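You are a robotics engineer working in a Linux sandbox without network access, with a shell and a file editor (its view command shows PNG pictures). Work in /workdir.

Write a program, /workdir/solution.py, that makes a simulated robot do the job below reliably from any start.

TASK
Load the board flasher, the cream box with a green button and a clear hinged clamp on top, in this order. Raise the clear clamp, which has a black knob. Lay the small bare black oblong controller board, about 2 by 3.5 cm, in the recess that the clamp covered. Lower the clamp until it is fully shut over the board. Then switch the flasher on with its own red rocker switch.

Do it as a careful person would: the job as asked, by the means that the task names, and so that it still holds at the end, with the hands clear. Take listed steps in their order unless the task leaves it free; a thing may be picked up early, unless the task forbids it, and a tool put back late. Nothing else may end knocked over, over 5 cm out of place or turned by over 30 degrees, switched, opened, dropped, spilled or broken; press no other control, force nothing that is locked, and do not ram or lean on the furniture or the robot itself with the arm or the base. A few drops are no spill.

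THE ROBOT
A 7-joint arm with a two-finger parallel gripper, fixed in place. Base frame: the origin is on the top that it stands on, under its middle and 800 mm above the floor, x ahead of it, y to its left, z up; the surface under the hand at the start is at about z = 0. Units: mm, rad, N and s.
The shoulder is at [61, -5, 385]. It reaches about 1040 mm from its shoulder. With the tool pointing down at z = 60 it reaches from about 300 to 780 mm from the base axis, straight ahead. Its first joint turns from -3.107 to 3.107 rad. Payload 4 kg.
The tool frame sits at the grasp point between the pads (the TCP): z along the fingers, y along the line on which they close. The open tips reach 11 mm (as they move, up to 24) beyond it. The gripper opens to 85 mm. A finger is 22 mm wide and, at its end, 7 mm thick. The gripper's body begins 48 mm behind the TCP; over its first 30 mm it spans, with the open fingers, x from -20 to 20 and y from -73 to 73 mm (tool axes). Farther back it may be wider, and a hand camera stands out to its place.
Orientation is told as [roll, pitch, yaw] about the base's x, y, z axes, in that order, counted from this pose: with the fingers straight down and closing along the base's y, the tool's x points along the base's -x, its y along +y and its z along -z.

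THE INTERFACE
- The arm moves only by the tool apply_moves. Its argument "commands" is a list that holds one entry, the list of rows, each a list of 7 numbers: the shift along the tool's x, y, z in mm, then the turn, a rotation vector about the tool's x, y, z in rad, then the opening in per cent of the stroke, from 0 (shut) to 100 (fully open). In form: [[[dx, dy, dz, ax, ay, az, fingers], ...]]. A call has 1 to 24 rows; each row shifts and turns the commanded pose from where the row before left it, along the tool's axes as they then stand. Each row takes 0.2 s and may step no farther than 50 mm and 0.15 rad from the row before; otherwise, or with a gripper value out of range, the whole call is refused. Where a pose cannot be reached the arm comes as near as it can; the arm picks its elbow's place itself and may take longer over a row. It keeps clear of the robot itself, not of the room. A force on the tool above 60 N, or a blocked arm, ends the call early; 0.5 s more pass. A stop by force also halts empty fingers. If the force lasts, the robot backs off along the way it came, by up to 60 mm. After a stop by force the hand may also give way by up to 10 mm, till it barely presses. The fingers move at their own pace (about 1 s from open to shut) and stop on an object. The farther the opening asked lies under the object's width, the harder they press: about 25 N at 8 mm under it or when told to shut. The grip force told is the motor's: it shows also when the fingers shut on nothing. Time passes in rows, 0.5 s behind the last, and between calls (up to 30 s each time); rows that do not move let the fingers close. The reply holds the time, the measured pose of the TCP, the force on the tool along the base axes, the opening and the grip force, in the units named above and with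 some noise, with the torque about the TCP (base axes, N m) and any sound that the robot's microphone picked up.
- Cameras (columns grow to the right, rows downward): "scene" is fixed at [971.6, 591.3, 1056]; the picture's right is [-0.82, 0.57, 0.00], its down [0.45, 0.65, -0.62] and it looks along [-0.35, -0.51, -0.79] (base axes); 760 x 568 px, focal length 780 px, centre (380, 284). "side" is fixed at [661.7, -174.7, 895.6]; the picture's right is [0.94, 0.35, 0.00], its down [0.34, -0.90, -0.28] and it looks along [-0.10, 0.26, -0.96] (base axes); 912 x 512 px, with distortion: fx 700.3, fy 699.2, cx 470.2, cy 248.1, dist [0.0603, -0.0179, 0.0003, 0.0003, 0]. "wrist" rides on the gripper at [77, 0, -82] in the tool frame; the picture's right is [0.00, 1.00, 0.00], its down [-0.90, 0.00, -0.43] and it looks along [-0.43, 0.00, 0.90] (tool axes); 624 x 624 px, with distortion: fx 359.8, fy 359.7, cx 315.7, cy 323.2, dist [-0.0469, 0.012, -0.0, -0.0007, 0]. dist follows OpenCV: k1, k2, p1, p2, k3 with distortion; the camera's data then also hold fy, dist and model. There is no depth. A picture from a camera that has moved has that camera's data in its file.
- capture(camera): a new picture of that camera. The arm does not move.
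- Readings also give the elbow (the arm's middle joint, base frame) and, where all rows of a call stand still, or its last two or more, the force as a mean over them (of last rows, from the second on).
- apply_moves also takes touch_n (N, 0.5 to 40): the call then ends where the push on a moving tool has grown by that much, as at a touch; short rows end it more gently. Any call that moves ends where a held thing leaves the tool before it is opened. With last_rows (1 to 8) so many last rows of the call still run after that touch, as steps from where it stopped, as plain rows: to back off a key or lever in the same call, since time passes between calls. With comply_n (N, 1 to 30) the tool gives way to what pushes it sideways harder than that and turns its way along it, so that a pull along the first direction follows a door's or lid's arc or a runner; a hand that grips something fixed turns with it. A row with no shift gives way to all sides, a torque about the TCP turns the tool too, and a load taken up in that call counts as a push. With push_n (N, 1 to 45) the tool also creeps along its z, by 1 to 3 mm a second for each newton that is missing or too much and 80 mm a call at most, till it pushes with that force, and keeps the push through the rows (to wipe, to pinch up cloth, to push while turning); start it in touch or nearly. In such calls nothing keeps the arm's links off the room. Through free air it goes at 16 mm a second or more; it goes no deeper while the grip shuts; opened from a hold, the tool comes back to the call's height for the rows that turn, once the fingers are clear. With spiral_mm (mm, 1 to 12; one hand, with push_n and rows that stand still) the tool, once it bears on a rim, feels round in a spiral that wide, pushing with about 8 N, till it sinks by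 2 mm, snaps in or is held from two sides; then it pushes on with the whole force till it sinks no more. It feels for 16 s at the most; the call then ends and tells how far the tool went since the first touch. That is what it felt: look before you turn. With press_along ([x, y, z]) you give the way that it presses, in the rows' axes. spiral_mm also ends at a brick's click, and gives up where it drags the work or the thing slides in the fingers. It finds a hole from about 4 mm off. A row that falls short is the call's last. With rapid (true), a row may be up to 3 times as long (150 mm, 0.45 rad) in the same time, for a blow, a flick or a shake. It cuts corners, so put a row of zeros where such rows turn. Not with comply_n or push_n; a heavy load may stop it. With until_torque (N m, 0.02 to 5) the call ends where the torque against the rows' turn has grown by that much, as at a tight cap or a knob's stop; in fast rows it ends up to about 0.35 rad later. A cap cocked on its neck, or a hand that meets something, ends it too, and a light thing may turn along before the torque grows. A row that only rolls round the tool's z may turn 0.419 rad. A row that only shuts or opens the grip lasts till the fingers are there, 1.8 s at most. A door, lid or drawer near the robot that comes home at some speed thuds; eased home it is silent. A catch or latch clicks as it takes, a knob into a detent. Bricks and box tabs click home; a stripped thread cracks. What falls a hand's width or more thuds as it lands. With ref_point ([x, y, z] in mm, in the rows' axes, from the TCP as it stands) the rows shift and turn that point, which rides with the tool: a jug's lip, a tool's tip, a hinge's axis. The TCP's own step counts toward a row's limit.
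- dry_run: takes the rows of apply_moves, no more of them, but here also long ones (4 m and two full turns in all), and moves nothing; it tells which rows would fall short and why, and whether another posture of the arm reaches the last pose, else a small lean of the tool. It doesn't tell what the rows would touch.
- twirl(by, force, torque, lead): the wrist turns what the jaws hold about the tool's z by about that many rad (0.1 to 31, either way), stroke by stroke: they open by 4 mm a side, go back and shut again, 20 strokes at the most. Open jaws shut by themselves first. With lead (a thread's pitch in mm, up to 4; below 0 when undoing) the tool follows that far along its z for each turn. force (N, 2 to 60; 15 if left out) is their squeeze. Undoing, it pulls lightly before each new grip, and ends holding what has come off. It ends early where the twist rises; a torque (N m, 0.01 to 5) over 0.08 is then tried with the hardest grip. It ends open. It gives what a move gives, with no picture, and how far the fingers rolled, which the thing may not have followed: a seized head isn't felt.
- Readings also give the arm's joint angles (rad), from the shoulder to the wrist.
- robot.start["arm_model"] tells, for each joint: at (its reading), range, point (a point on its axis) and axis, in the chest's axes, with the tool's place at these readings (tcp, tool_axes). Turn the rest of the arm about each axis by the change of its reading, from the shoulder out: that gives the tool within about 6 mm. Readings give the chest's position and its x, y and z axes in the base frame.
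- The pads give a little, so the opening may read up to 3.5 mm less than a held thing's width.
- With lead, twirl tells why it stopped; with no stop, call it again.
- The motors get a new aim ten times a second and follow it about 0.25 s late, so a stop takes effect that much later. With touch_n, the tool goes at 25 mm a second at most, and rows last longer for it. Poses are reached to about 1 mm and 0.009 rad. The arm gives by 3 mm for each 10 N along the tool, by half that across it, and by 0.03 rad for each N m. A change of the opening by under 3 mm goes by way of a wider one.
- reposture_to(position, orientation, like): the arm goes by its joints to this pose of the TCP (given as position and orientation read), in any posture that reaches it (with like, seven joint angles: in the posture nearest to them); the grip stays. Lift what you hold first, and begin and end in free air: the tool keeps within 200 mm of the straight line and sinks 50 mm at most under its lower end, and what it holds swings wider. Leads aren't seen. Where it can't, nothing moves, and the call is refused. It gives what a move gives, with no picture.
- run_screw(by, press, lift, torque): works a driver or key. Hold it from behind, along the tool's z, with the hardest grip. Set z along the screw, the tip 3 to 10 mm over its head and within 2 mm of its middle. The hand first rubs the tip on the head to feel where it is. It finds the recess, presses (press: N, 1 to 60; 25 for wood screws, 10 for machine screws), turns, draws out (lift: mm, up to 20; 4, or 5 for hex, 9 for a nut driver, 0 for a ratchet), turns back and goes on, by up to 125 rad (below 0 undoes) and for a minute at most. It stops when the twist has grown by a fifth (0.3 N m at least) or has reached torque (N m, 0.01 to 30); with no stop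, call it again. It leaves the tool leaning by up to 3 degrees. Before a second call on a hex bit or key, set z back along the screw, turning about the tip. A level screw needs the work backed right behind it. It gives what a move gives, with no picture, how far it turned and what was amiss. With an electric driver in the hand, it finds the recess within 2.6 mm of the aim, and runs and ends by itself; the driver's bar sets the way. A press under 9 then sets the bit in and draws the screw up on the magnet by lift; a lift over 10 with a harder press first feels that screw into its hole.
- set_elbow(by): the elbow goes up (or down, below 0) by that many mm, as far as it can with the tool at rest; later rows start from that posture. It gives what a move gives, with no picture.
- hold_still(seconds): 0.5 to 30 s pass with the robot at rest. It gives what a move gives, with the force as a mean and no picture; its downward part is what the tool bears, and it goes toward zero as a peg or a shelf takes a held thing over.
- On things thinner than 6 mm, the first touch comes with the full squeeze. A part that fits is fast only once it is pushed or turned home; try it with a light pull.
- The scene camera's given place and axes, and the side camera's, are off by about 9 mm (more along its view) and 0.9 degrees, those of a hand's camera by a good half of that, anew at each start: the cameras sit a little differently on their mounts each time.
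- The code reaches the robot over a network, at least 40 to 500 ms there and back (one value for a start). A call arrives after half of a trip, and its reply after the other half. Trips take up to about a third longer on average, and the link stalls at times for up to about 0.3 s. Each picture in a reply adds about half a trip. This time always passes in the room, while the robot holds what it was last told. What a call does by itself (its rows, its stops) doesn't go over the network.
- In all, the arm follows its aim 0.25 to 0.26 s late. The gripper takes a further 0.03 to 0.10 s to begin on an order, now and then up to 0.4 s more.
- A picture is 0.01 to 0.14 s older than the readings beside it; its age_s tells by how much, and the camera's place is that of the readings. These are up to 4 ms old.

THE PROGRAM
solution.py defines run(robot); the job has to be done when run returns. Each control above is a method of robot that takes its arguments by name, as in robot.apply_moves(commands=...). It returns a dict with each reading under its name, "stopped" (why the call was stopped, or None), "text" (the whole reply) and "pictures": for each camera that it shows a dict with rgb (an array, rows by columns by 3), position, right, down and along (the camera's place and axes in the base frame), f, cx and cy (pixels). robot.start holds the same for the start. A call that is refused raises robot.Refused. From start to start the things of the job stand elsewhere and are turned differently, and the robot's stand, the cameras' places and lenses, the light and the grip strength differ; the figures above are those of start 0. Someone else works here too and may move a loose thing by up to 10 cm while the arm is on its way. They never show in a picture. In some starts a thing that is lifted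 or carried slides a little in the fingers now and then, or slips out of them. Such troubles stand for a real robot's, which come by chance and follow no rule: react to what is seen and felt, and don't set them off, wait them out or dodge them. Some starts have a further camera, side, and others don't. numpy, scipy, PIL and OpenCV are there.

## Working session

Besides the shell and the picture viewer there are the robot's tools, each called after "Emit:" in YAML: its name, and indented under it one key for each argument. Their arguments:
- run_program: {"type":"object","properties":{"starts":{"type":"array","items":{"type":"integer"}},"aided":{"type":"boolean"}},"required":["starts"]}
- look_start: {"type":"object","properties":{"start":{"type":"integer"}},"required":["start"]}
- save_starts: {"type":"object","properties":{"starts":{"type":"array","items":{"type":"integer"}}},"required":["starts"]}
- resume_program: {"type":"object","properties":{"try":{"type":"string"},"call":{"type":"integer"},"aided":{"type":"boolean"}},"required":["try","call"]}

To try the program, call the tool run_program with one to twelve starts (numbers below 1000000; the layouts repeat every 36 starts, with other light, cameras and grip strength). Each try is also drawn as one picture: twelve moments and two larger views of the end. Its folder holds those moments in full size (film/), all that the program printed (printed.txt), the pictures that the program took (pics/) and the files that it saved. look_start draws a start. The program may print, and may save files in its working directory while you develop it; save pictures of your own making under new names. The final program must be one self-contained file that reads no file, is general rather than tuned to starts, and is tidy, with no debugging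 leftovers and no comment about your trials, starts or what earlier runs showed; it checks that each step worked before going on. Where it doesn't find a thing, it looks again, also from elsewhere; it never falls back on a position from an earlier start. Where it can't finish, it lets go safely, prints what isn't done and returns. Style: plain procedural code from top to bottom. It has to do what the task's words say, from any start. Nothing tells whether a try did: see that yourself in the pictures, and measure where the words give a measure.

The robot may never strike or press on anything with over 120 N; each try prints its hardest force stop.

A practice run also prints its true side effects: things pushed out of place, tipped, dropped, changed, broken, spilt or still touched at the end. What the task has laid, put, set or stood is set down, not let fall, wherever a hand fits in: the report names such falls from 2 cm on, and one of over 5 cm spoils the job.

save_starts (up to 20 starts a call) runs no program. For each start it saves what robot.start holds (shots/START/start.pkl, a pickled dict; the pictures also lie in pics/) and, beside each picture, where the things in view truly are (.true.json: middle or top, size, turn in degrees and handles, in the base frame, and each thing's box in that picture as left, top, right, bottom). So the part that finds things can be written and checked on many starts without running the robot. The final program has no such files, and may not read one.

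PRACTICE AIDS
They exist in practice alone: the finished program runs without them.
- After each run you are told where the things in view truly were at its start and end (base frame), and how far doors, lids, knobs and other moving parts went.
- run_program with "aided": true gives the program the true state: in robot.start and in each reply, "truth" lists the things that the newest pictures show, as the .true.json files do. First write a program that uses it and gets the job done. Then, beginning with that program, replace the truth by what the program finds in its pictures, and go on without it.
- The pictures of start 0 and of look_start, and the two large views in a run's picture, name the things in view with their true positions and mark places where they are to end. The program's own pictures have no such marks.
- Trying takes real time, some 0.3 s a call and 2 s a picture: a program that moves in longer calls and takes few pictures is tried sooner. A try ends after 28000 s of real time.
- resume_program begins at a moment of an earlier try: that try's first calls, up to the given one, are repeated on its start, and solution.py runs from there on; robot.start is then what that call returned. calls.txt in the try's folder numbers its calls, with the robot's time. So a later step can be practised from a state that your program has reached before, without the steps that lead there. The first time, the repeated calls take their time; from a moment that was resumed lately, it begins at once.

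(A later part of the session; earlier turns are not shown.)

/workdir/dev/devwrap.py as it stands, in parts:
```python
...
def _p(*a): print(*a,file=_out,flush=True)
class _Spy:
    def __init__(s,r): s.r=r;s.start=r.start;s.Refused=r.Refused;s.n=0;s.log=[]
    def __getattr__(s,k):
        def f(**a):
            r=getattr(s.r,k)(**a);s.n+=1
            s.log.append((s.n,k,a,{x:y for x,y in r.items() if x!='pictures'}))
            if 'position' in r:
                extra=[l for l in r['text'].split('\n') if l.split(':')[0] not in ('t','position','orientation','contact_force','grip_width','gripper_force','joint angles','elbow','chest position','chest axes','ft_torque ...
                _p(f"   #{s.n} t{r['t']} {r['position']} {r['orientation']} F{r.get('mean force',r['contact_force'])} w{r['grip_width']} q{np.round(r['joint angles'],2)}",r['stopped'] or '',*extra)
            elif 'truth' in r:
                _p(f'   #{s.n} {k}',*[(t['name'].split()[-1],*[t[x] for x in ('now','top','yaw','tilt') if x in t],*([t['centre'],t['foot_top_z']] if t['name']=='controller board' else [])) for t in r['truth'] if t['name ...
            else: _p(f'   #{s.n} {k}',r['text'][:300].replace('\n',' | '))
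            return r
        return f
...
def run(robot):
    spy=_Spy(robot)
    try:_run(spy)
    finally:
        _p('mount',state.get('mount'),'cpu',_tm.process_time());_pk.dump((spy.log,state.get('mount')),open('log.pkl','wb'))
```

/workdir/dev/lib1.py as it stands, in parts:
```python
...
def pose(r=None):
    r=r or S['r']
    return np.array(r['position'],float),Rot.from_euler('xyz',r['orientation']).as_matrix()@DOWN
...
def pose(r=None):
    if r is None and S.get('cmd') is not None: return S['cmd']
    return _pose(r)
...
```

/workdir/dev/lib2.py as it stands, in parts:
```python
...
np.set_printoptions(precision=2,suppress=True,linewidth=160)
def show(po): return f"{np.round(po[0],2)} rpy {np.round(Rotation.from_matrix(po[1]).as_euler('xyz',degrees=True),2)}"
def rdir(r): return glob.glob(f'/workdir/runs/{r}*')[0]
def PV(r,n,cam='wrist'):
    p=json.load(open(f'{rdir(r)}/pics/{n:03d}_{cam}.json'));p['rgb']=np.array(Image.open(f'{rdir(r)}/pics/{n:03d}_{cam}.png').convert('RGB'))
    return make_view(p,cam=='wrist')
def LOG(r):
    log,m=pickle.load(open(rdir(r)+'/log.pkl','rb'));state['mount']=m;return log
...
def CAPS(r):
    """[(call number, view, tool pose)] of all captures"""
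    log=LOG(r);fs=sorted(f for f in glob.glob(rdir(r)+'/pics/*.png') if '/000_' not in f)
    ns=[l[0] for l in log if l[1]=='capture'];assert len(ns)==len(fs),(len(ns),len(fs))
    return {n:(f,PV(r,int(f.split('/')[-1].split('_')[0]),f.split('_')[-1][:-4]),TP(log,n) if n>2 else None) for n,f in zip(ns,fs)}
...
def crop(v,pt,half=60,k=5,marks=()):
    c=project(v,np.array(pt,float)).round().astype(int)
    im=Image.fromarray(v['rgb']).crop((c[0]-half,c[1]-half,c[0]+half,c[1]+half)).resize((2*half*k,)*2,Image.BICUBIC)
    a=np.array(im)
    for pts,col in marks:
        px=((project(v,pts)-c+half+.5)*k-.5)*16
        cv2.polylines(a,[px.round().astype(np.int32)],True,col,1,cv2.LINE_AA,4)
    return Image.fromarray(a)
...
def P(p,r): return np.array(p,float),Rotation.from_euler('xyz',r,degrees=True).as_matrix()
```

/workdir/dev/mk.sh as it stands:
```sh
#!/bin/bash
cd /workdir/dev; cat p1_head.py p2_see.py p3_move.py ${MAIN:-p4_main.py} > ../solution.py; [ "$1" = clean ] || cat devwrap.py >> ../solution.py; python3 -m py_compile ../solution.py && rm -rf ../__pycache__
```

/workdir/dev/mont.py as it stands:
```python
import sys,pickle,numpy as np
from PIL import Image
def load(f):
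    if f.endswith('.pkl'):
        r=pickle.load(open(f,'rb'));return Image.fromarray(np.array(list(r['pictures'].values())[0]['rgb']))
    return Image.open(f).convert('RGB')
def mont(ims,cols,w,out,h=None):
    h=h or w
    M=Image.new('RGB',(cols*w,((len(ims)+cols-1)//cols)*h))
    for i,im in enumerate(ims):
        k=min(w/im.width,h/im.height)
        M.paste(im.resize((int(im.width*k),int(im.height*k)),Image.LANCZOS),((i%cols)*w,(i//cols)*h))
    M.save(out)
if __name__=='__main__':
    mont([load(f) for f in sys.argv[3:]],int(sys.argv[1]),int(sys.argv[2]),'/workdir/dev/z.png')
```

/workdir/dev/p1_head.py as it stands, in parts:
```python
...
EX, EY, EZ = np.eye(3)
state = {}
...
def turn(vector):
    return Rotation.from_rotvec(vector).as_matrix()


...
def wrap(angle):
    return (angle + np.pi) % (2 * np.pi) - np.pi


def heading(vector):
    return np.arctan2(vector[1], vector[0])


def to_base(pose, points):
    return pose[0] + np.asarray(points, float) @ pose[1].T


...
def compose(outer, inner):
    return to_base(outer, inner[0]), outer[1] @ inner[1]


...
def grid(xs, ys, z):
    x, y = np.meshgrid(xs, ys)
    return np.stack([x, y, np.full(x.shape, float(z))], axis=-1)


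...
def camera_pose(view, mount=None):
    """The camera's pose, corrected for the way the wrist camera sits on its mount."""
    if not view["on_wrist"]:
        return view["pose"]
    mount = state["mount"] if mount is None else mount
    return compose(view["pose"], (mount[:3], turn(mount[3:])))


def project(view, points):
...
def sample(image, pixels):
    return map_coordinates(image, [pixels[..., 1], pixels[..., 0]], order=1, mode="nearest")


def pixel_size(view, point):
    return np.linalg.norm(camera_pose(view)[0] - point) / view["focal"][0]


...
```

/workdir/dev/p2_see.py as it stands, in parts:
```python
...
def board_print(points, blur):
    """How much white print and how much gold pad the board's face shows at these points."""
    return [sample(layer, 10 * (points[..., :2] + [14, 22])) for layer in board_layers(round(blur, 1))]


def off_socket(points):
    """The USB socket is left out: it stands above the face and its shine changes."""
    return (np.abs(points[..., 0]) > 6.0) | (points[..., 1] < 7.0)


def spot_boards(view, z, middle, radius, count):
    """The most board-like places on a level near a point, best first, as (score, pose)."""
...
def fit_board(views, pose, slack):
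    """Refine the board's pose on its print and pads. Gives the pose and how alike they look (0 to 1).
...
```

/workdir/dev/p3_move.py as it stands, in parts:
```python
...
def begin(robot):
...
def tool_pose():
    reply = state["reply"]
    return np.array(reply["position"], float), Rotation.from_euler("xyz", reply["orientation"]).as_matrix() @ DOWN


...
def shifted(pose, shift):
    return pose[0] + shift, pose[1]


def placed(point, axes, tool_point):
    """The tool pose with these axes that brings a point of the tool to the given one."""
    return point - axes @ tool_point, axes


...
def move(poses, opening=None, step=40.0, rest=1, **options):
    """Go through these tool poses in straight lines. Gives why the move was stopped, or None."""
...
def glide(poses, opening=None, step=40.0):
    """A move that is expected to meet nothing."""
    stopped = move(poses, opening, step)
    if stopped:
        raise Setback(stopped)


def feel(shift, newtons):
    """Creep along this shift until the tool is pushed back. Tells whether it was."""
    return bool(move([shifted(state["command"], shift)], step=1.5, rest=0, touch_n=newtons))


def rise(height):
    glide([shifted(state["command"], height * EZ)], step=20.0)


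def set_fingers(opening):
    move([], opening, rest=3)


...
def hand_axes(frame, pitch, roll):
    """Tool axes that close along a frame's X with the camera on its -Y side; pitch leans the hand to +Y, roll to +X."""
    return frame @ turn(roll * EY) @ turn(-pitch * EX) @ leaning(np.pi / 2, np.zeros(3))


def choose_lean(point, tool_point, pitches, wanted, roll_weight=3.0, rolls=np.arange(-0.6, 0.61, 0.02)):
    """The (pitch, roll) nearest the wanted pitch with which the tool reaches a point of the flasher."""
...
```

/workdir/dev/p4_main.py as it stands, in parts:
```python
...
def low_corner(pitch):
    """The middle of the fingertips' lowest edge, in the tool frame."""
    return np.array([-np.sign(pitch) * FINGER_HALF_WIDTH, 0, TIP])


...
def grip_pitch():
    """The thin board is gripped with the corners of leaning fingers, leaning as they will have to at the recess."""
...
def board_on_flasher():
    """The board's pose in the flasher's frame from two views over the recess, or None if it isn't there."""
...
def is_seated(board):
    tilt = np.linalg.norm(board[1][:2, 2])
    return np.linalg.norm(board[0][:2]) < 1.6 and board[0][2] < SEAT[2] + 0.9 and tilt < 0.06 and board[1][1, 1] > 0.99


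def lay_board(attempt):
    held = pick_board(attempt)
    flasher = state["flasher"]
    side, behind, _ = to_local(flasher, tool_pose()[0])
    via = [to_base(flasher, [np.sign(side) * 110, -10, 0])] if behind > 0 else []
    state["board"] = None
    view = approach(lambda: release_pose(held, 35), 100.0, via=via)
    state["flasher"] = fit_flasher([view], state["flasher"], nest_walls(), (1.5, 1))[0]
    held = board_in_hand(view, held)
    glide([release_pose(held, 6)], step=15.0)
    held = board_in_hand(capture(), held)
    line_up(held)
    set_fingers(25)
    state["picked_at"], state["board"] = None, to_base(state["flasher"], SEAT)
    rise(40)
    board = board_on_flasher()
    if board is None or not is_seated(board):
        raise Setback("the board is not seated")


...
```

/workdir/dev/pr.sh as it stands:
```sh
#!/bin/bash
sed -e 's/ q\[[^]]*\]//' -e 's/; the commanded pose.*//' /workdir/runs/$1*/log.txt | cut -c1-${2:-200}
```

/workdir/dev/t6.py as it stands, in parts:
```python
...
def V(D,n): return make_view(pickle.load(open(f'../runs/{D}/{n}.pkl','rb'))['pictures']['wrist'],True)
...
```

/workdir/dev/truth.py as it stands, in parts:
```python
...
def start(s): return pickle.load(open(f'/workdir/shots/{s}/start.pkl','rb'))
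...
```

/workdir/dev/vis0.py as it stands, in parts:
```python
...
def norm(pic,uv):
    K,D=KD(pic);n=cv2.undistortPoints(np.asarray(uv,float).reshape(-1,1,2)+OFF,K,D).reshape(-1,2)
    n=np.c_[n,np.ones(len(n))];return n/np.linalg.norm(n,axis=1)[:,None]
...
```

```bash
cd /workdir/dev; python3 - <<'E'
s=open('p4_main.py').read()
s=s.replace('''def lay_board(attempt):''','''def ease_in(board):
    """Slide a board that rests on the rim into the recess, under the shut fingertips."""
    flasher = state["flasher"]
    spot = to_base(board, [0, -2, 0])
    pitch = grip_pitch()
    roll = choose_lean(spot, low_corner(pitch), [pitch], pitch)[1]
    tip = low_corner(pitch) + np.sign(roll) * min(abs(roll) * 50, 4.0) * EY
    above = placed(to_base(flasher, spot + 6 * EZ), hand_axes(flasher[1], pitch, roll), tip)
    glide([shifted(above, 25 * EZ)], 0)
    glide([above], step=10.0)
    if feel(-10 * EZ, 3):
        downhill = board[1][:, 2] * [1, 1, 0]
        slide = flasher[1] @ (0.8 * downhill / max(np.linalg.norm(downhill), 0.06) - board[0] * [1, 1, 0])
        now = state["command"]
        square = turn(-wrap(heading(board[1][:, 0])) * EZ) @ now[1]
        move([], rest=3, push_n=4)
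        state["command"] = tool_pose()
        move([placed(to_base(state["command"], tip) + slide, square, tip)], step=0.5, rest=2, push_n=4)
        state["command"] = tool_pose()
    rise(40)
    set_fingers(25)


def lay_board(attempt):''')
open('p4_main.py','w').write(s)
s=open('devwrap.py').read()
s=s.replace("s.log.append((s.n,k,a,{x:y for x,y in r.items() if x!='pictures'}))","s.log.append((s.n,k,a,{x:y for x,y in r.items() if x!='pictures'}));_snap[s.n]={x:y for x,y in state.items() if x not in('robot','reply')}").replace("class _Spy:","_snap={}\nclass _Spy:").replace("_pk.dump((spy.log,state.get('mount')),open('log.pkl','wb'))","_pk.dump((spy.log,state.get('mount')),open('log.pkl','wb'));_pk.dump(_snap,open('snap.pkl','wb'))")
open('devwrap.py','w').write(s)
E
cat p4_main.py > x3.py; cat >> x3.py <<'E'
def run(robot):
    _p(list(robot.start.keys()))
    st=_pk.load(open('/workdir/shots/0/start.pkl','rb'))
    robot.start['arm_model']=st['arm_model'];robot.start.setdefault('chest position',st['chest position'])
    begin(robot)
    state['mount']=_pk.load(open('/workdir/runs/008_start0/log.pkl','rb'))[1]
    state['opening']=25;state['flasher']=np.array([821.5,39.4,0]),turn(np.radians(-43.7)*EZ)
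    b=board_on_flasher()
    for i in range(3):
        if is_seated(b):break
        ease_in(b);b=board_on_flasher()
E
MAIN=x3.py ./mk.sh
```

```text
(no output)
```

Emit:
resume_program:
  try: "008_start0"
  call: 55
  aided: true

```text
start 0: the program ran to its end; ended at 149 s after 26 calls; force stops 0; side effects: none; picture: runs/009_start0/film.png
truly, at the start (base frame, mm): flasher clamp middle [822.0, 40.0, 57.0], turned to -0.0 degrees (shut 0.0, open 105.0); controller board middle [524.0, 29.0, 9.0], turned 39.0 degrees; flasher nest top [821.0, 40.0, 45.0], turned -43.0 degrees; flasher switch middle [753.0, 4.0, 25.0], turned to -12.0 degrees (shut -12.0, open 12.0); test key a middle [562.0, -242.0, 44.0], slid to -0.0 (shut 0.0, open 4.0); test key s middle [581.0, -261.0, 44.0], slid to -0.0 (shut 0.0, open 4.0); cross screwdriver middle [537.0, -184.0, 15.0], turned 43.0 degrees; test key d middle [601.0, -281.0, 44.0], slid to -0.0 (shut 0.0, open 4.0); key tester switch middle [539.0, -256.0, 21.0], turned to -12.0 degrees (shut -12.0, open 12.0); key tester middle [610.0, -252.0, 20.0], turned -45.0 degrees; test key f middle [621.0, -301.0, 44.0], slid to -0.0 (shut 0.0, open 4.0); block battery middle [662.0, -250.0, 31.0], turned -45.0 degrees; wrapped base plate middle [416.0, -76.0, 9.0], turned -45.0 degrees; cable middle [556.0, -25.0, 6.0], turned to 0.0 degrees (shut -55.0, open 55.0); white ribbon cable middle [538.0, -7.0, 6.0], turned -45.0 degrees; cable middle [521.0, 10.0, 6.0], turned to -0.0 degrees (shut -55.0, open 55.0)
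truly, at the end (base frame, mm): flasher clamp middle [855.0, 74.0, 97.0], turned to 93.2 degrees (shut 0.0, open 105.0); controller board middle [824.0, 42.0, 48.0], turned -43.0 degrees; flasher nest top [824.0, 42.0, 45.0], turned -44.0 degrees; flasher switch middle [756.0, 7.0, 25.0], turned to -12.0 degrees (shut -12.0, open 12.0); flash button middle [850.0, -11.0, 47.0], slid to -0.0 (shut 0.0, open 3.0); board flasher middle [835.0, 25.0, 31.0], turned -44.0 degrees; board flasher cord middle [947.0, 137.0, 9.0]; bag of audio jacks middle [682.0, 139.0, 8.0], turned -45.0 degrees; cable middle [641.0, 57.0, 6.0], turned to 0.0 degrees (shut -55.0, open 55.0); board flasher plug middle [1037.0, 147.0, 88.0], turned -45.0 degrees; white ribbon cable middle [624.0, 75.0, 6.0], turned -45.0 degrees; cable middle [607.0, 93.0, 6.0], turned to -0.0 degrees (shut -55.0, open 55.0); cable middle [601.0, 18.0, 6.0], turned to 0.0 degrees (shut -55.0, open 55.0); label printer lid middle [1018.0, -127.0, 82.0], turned to -0.0 degrees (shut 0.0, open 105.0); trackball middle [820.0, -198.0, 21.0], turned -45.0 degrees; bag of diodes middle [635.0, 189.0, 9.0], turned -45.0 degrees
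truly, parts that move: flasher clamp turns from 0 (shut) to 105 (open) degrees: -0 at the start, -0 to 93.8 on the way, 93.2 at the end; flasher switch turns from -12 (shut) to 12 (open) degrees: -12 at the start, -12 to -12 on the way, -12 at the end; test key a slides from 0 (shut) to 4 (open) mm: -0 at the start, -0 to -0 on the way, -0 at the end; test key s slides from 0 (shut) to 4 (open) mm: -0 at the start, -0 to -0 on the way, -0 at the end; test key d slides from 0 (shut) to 4 (open) mm: -0 at the start, -0 to -0 on the way, -0 at the end; key tester switch turns from -12 (shut) to 12 (open) degrees: -12 at the start, -12 to -12 on the way, -12 at the end; test key f slides from 0 (shut) to 4 (open) mm: -0 at the start, -0 to -0 on the way, -0 at the end; cable turns from -55 (shut) to 55 (open) degrees: 0 at the start, 0 to 0 on the way, 0 at the end
```

```bash
cd /workdir; ls runs | tail -2; ./dev/pr.sh 009 260
```

```text
008_start0
009_start0
['stopped', 'text', 't', 'position', 'orientation', 'contact_force', 'ft_torque', 'grip_width', 'gripper_force', 'joint angles', 'elbow', "joints allow a turn about the tool's z of", 'chest position', 'chest axes', 'truth', 'pictures', 'arm_model']
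   #1 capture ('clamp', 93.2) ('board', -43.0, 6, [821.0, 39.0, 49.0], [45.0, 53.0]) ('nest', [824.0, 42.0, 45.0], -44.0) ('switch', -12.0)
   #2 t111.0 [779.4, 82.6, 116.1] [-0.002, -0.19, 0.85] F[0.0, 0.2, -0.3] w25.0 
   #3 capture ('clamp', 93.2) ('board', -43.0, 6, [821.0, 39.0, 49.0], [45.0, 53.0]) ('nest', [824.0, 42.0, 45.0], -44.0) ('switch', -12.0)
   #4 t113.0 [824.1, 39.9, 118.6] [-0.002, -0.19, 0.854] F[-0.3, -0.4, -0.2] w25.0 
 = fit_flasher ([823.65  41.37  -0.04] rpy [  0.    0.  -43.7] 0.682)
 = spot_boards ((0.833 [821.05  38.77  46.86] rpy [  0.   0. -45.]))
 = fit_board ([821.52  39.37  46.37] rpy [ -4.4   1.1 -42.5] 0.883)
 = fit_board ([820.52  38.16  48.92] rpy [ -5.6   0.7 -42.6] 0.881)
 = board_on_flasher [-0.04 -4.48 48.96] rpy [-5.6  0.7  1.1]
 = is_seated False
>> ease_in
 = grip_pitch -0.200
   #5 t116.0 [822.1, 40.0, 108.3] [0.0, -0.208, 0.81] F[1.6, -1.5, 0.0] w0.1 
   #6 t117.6 [820.6, 41.6, 80.8] [0.002, -0.206, 0.81] F[-0.4, -0.3, 0.0] w0.1 
   #7 t119.8 [821.5, 40.2, 74.5] [0.002, -0.206, 0.81] F[0.0, 0.3, 0.7] w0.1 stopped in row 7: the force on the tool changed by as much as was asked
   #8 t121.1 [822.1, 39.9, 74.2] [0.0, -0.206, 0.81] F[-0.23, -0.23, 3.34] w0.1 
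   #9 t124.5 [825.5, 44.5, 73.8] [0.0, -0.203, 0.793] F[-0.84, -0.39, 3.43] w0.1 
   #10 t125.8 [825.2, 44.0, 113.8] [0.0, -0.203, 0.793] F[-0.2, 1.0, 0.0] w0.1 
   #11 t127.6 [825.2, 43.5, 113.6] [0.0, -0.203, 0.793] F[-0.08, 0.18, 0.19] w24.6 
   #12 capture ('clamp', 93.2) ('board', -45.0, 5, [822.0, 40.0, 49.0], [45.0, 53.0]) ('nest', [824.0, 42.0, 45.0], -44.0) ('switch', -12.0)
   #13 t129.6 [781.0, 85.9, 114.4] [0.0, -0.203, 0.793] F[-0.3, -0.6, -0.5] w24.6 
   #14 capture ('clamp', 93.2) ('board', -45.0, 5, [822.0, 40.0, 49.0], [45.0, 53.0]) ('nest', [824.0, 42.0, 45.0], -44.0) ('switch', -12.0)
   #15 t131.5 [825.2, 43.7, 112.7] [0.002, -0.203, 0.793] F[-0.7, -0.2, -0.3] w24.6 
 = fit_flasher ([823.79  41.69  -0.21] rpy [  0.    0.  -43.8] 0.734)
 = spot_boards ((0.861 [822.79  39.89  46.69] rpy [  0.   0. -45.]))
 = fit_board ([822.58  40.04  46.66] rpy [ -4.2   0.5 -44.1] 0.885)
 = fit_board ([821.8   39.23  48.52] rpy [ -5.4   0.4 -44.2] 0.886)
 = board_on_flasher [ 0.27 -3.15 48.73] rpy [-5.4  0.4 -0.4]
 = is_seated False
>> ease_in
 = grip_pitch -0.200
   #16 t134.4 [823.6, 42.0, 104.9] [0.004, -0.201, 0.808] F[0.3, 0.4, 0.0] w0.1 
   #17 t135.9 [825.3, 41.9, 79.6] [0.002, -0.202, 0.81] F[-0.9, 0.5, 0.9] w0.1 
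   #18 t137.9 [824.8, 42.5, 74.1] [0.002, -0.201, 0.81] F[-0.4, 1.0, 1.1] w0.1 stopped in row 7: the force on the tool changed by as much as was asked
   #19 t139.3 [825.9, 43.1, 73.8] [0.002, -0.201, 0.81] F[-1.18, 0.02, 3.08] w0.1 
   #20 t142.1 [828.9, 46.3, 73.5] [0.0, -0.202, 0.81] F[-0.41, -0.79, 3.65] w0.1 
   #21 t143.4 [827.5, 45.8, 110.2] [0.002, -0.201, 0.808] F[0.2, 0.1, -0.1] w0.1 
   #22 t145.1 [827.5, 45.8, 110.2] [0.002, -0.201, 0.81] F[0.28, -0.1, 0.1] w24.5 
   #23 capture ('clamp', 93.2) ('board', -43.0, 0, [824.0, 42.0, 48.0], [45.0, 50.0]) ('nest', [824.0, 42.0, 45.0], -44.0) ('switch', -12.0)
   #24 t147.1 [785.5, 86.6, 109.9] [0.002, -0.201, 0.81] F[0.2, 1.0, 0.7] w24.5 
   #25 capture ('clamp', 93.2) ('board', -43.0, 0, [824.0, 42.0, 48.0], [45.0, 50.0]) ('nest', [824.0, 42.0, 45.0], -44.0) ('switch', -12.0)
   #26 t149.0 [830.8, 45.4, 109.5] [0.004, -0.201, 0.808] F[-0.5, 0.4, 0.0] w24.5 
 = fit_flasher ([823.9   41.72  -0.31] rpy [  0.    0.  -43.8] 0.755)
 = spot_boards ((0.857 [823.7   41.52  46.59] rpy [  0.   0. -45.]))
 = fit_board ([824.28  41.96  45.3 ] rpy [  0.8   0.7 -42.8] 0.884)
 = fit_board ([823.64  41.25  46.93] rpy [ -0.2   0.6 -42.9] 0.873)
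 = board_on_flasher [ 0.13 -0.51 47.24] rpy [-0.2  0.6  0.9]
 = is_seated True
mount [ 0.22 -0.34 -0.85  0.    0.   -0.  ] cpu 6.43950007
```

```bash
cd /workdir/dev; cat > t11.py <<'E'
exec(open('lib2.py').read())
src=open('t6.py').read();exec(src[src.index('def V('):src.index("def show")])
sets=[]
C=CAPS('007');m=state['mount'];C={int(f.split('/')[-1][:3]):v for f,v,tp in C.values()}
for n in (22,32,87,97,118,130): sets.append(('7',n,C[n],m,[505,-35,6.8]))
C=CAPS('008');m=state['mount']
sets.append(('8',34,C[34][1],m,[522,29,8.7]))
for n in (56,58,61): sets.append(('8',n,C[n][1],m,[821,39,48.4]))
fs=sorted(glob.glob(rdir('009')+'/pics/*wrist.png'))[-6:]
for f,z in zip(fs,(48.6,48.6,48.5,48.5,46.8,46.8)):
    n=int(f.split('/')[-1][:3]);sets.append(('9',n,PV('009',n),m,[822,40,z]))
C=CAPS('005');m=state['mount']
for n in sorted(C)[8:11]: sets.append(('5',n,C[n][1],m,[502,-35,6.8]))
pickle.dump(sets,open('sets.pkl','wb'))
E
python3 t11.py; cat > t12.py <<'E'
exec(open('lib2.py').read())
sets=pickle.load(open('sets.pkl','rb'))
def fit2(views,pose,slack,mode):
    def posed(x): return compose(pose,(x[:3],turn(x[3:])))
    points = grid(np.arange(-8.4, 8.5, .4), np.arange(-16, 14.5, .4), 0).reshape(-1, 3)
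    points = points[off_socket(points)]
    if mode==3: points=points[(np.abs(points[:,0])<8.1)&(points[:,1]>-15.5)]
    layers=[]
    for view in views:
        size=pixel_size(view,pose[0]);cols=[np.ones(len(points))]
        for k in ((.75,) if mode in(0,3) else (.6,1.3)):
            cols+=board_print(points,k*size)
            if mode>=2 and mode!=3:
                for d in (8.9-points[:,0],8.9+points[:,0],16.5+points[:,1]): cols.append(np.exp(-(d/(2*k*size))**2))
        if mode==4: cols+=[c*points[:,1] for c in cols[:3]]+[c*points[:,0] for c in cols[:3]]
        layers.append((view,view['grey'].astype(float),np.linalg.qr(np.array(cols).T)[0]))
    def un(x):
        parts=[]
        for view,image,basis in layers:
            seen=sample(image,project(view,to_base(posed(x),points)));seen=(seen-seen.mean())/seen.std();parts.append(seen-basis@(basis.T@seen))
        return np.concatenate(parts)
    x=least_squares(lambda x:np.r_[un(x),x[2]/slack[0],x[3:5]/slack[1]],np.zeros(6),x_scale=[1,1,1,.05,.05,.05]).x
    return posed(x),1-np.mean(un(x)**2)
if __name__=='__main__':
  for r,n,v,m,p in sets:
    state['mount']=m
    sc,b=spot_boards(v,p[2],np.array(p),50,1)[0];b,q=fit_board([v],b,(30,.3));out=f'{r} {n:3d} d{np.linalg.norm(camera_pose(v)[0]-b[0]):.0f} {q:.2f}'
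    for mode in range(5):
        b2,q=fit2([v],b,(30,.3),mode);e=Rotation.from_matrix(b2[1]).as_euler('xyz',degrees=True);out+=f' | {b2[0][2]-p[2]:5.2f} {e[0]:4.1f} {e[1]:4.1f} {q:.2f}'
    print(out)
E
python3 t12.py
```

```text
7  22 d175 0.90 |  1.74  0.4  1.0 0.90 |  1.66  0.4  1.0 0.90 | -0.01  1.5  0.9 0.90 |  0.77  1.0  1.2 0.90 |  0.41  1.2  0.7 0.91
7  32 d174 0.91 |  1.41  1.1  0.7 0.91 |  1.37  1.2  0.7 0.91 |  0.83  1.6  0.7 0.91 |  0.92  1.6  0.9 0.91 |  1.03  1.4  0.7 0.91
7  87 d170 0.91 |  1.59  0.6  0.9 0.91 |  1.52  0.6  0.9 0.91 |  1.10  0.9  0.9 0.91 |  1.31  0.7  1.1 0.90 |  1.53  0.6  0.8 0.91
7  97 d178 0.91 |  1.54  0.4  0.5 0.91 |  1.47  0.5  0.4 0.91 |  0.90  0.9  0.4 0.91 |  0.94  0.9  0.6 0.91 |  1.25  0.7  0.4 0.91
7 118 d169 0.92 |  1.67  0.6  0.7 0.92 |  1.59  0.6  0.6 0.92 |  1.22  0.9  0.7 0.92 |  1.25  0.8  0.8 0.92 |  1.33  0.8  0.6 0.92
7 130 d162 0.91 |  1.20  0.5  0.6 0.91 |  1.33  0.5  0.6 0.91 |  0.59  1.0  0.6 0.91 |  0.42  1.0  0.7 0.91 |  0.82  0.8  0.6 0.91
8  34 d158 0.91 | -0.64  0.1  0.7 0.91 | -0.66  0.1  0.7 0.91 | -1.18  0.4  0.7 0.91 | -1.10  0.3  0.9 0.91 | -1.06  0.4  0.8 0.91
8  56 d162 0.90 | -0.56 -5.1  0.2 0.90 | -0.57 -5.1  0.2 0.90 | -0.82 -5.0  0.3 0.90 | -1.00 -5.0  0.4 0.90 | -0.78 -5.0  0.2 0.90
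8  58 d173 0.88 | -0.02 -5.2  0.4 0.89 | -0.19 -5.2  0.4 0.89 | -0.64 -5.0  0.4 0.89 | -0.56 -5.0  0.6 0.89 | -0.47 -5.1  0.4 0.90
8  61 d185 0.85 | -0.01 -6.3  0.8 0.85 | -0.45 -5.8  0.9 0.88 | -1.31 -4.9  0.8 0.88 | -1.05 -5.4  1.0 0.85 | -1.03 -5.2  0.8 0.88
9  73 d162 0.88 | -0.99 -5.3  0.7 0.89 | -0.99 -5.3  0.7 0.89 | -2.24 -4.8  0.7 0.89 | -1.55 -5.2  1.0 0.89 | -2.18 -4.7  0.7 0.89
9  75 d173 0.88 |  0.03 -5.4  0.4 0.89 | -0.24 -5.3  0.4 0.89 | -0.73 -5.2  0.5 0.89 | -0.29 -5.3  0.6 0.89 | -0.75 -5.1  0.5 0.90
9  86 d159 0.89 | -0.70 -5.0  0.3 0.89 | -0.72 -5.0  0.3 0.89 | -1.08 -4.8  0.3 0.89 | -1.04 -4.8  0.4 0.89 | -1.12 -4.7  0.2 0.89
9  88 d174 0.88 | -0.17 -5.4  0.5 0.90 | -0.35 -5.3  0.4 0.90 | -0.53 -5.2  0.5 0.90 | -0.24 -5.4  0.8 0.89 | -0.64 -5.1  0.5 0.90
9  99 d157 0.88 | -0.76  0.3  0.1 0.89 | -0.89  0.3  0.1 0.89 | -1.12  0.5  0.1 0.89 | -1.11  0.5  0.2 0.88 | -1.29  0.6  0.2 0.89
9 102 d168 0.88 | -0.11 -0.2  0.2 0.88 | -0.11 -0.2  0.4 0.89 | -0.63  0.0  0.6 0.89 | -0.63  0.1  0.5 0.88 | -0.63  0.1  0.6 0.89
5  29 d190 0.91 |  1.32 -0.3  0.9 0.91 |  1.57 -0.4  1.0 0.91 |  2.11 -0.5  0.9 0.91 |  0.92  0.0  1.0 0.91 |  2.64 -0.9  0.8 0.91
5  35 d135 0.88 | -0.42  0.3  0.8 0.88 | -0.33  0.3  0.9 0.88 | -0.66  0.6  0.8 0.88 | -0.91  0.7  0.9 0.88 | -0.17  0.3  0.8 0.90
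5  43 d124 0.88 | -0.70  0.3  0.5 0.88 | -0.68  0.3  0.5 0.88 | -1.04  0.5  0.4 0.88 | -1.22  0.6  0.5 0.88 | -0.44 -0.0  0.4 0.90
```

```bash
cd /workdir/dev; cat > t10.py <<'E'
exec(open('lib2.py').read())
C=CAPS('008')
fl=P([817.9,39.15,0.1],[0,0,-41.1])
ims=[Image.fromarray(C[76][1]['rgb']),Image.fromarray(C[87][1]['rgb'])]
ims+=[crop(C[n][1],to_base(fl,[-23,-72,25]),h,480//(2*h)) for n,h in ((76,60),(87,60),(72,30),(92,30),(74,30),(94,30))]
mont(ims,4,480,'z.png')
print([l[3]['text'] for l in LOG('008') if l[0]==82], [list(l[3]) for l in LOG('008') if l[0]==82])
E
python3 t10.py
```

```text
["t: 160.4\nposition: [742.3, -11.8, 52.4]\norientation: [0.007, -0.099, 0.857]\ncontact_force: [-3.4, -1.4, 2.5]\nft_torque: [-0.02, 0.08, 0.0]\ngrip_width: 0.0\ngripper_force: 15.5\njoint angles: [0.209, 1.311, 0.759, 0.909, -0.915, 1.145, -1.819]\nelbow: [456.4, 78.5, 488.5]\njoints allow a turn about the tool's z of: [1.222, -5.585]\nchest position: [-0.0, -0.0, 384.8]\nchest axes: [[1.0, 0.0, 0.0], [0.0, 1.0, 0.0], [0.0, 0.0, 1.0]]\nheard: click"] [['stopped', 'text', 't', 'position', 'orientation', 'contact_force', 'ft_torque', 'grip_width', 'gripper_force', 'joint angles', 'elbow', "joints allow a turn about the tool's z of", 'chest position', 'chest axes', 'heard', 'truth']]
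```

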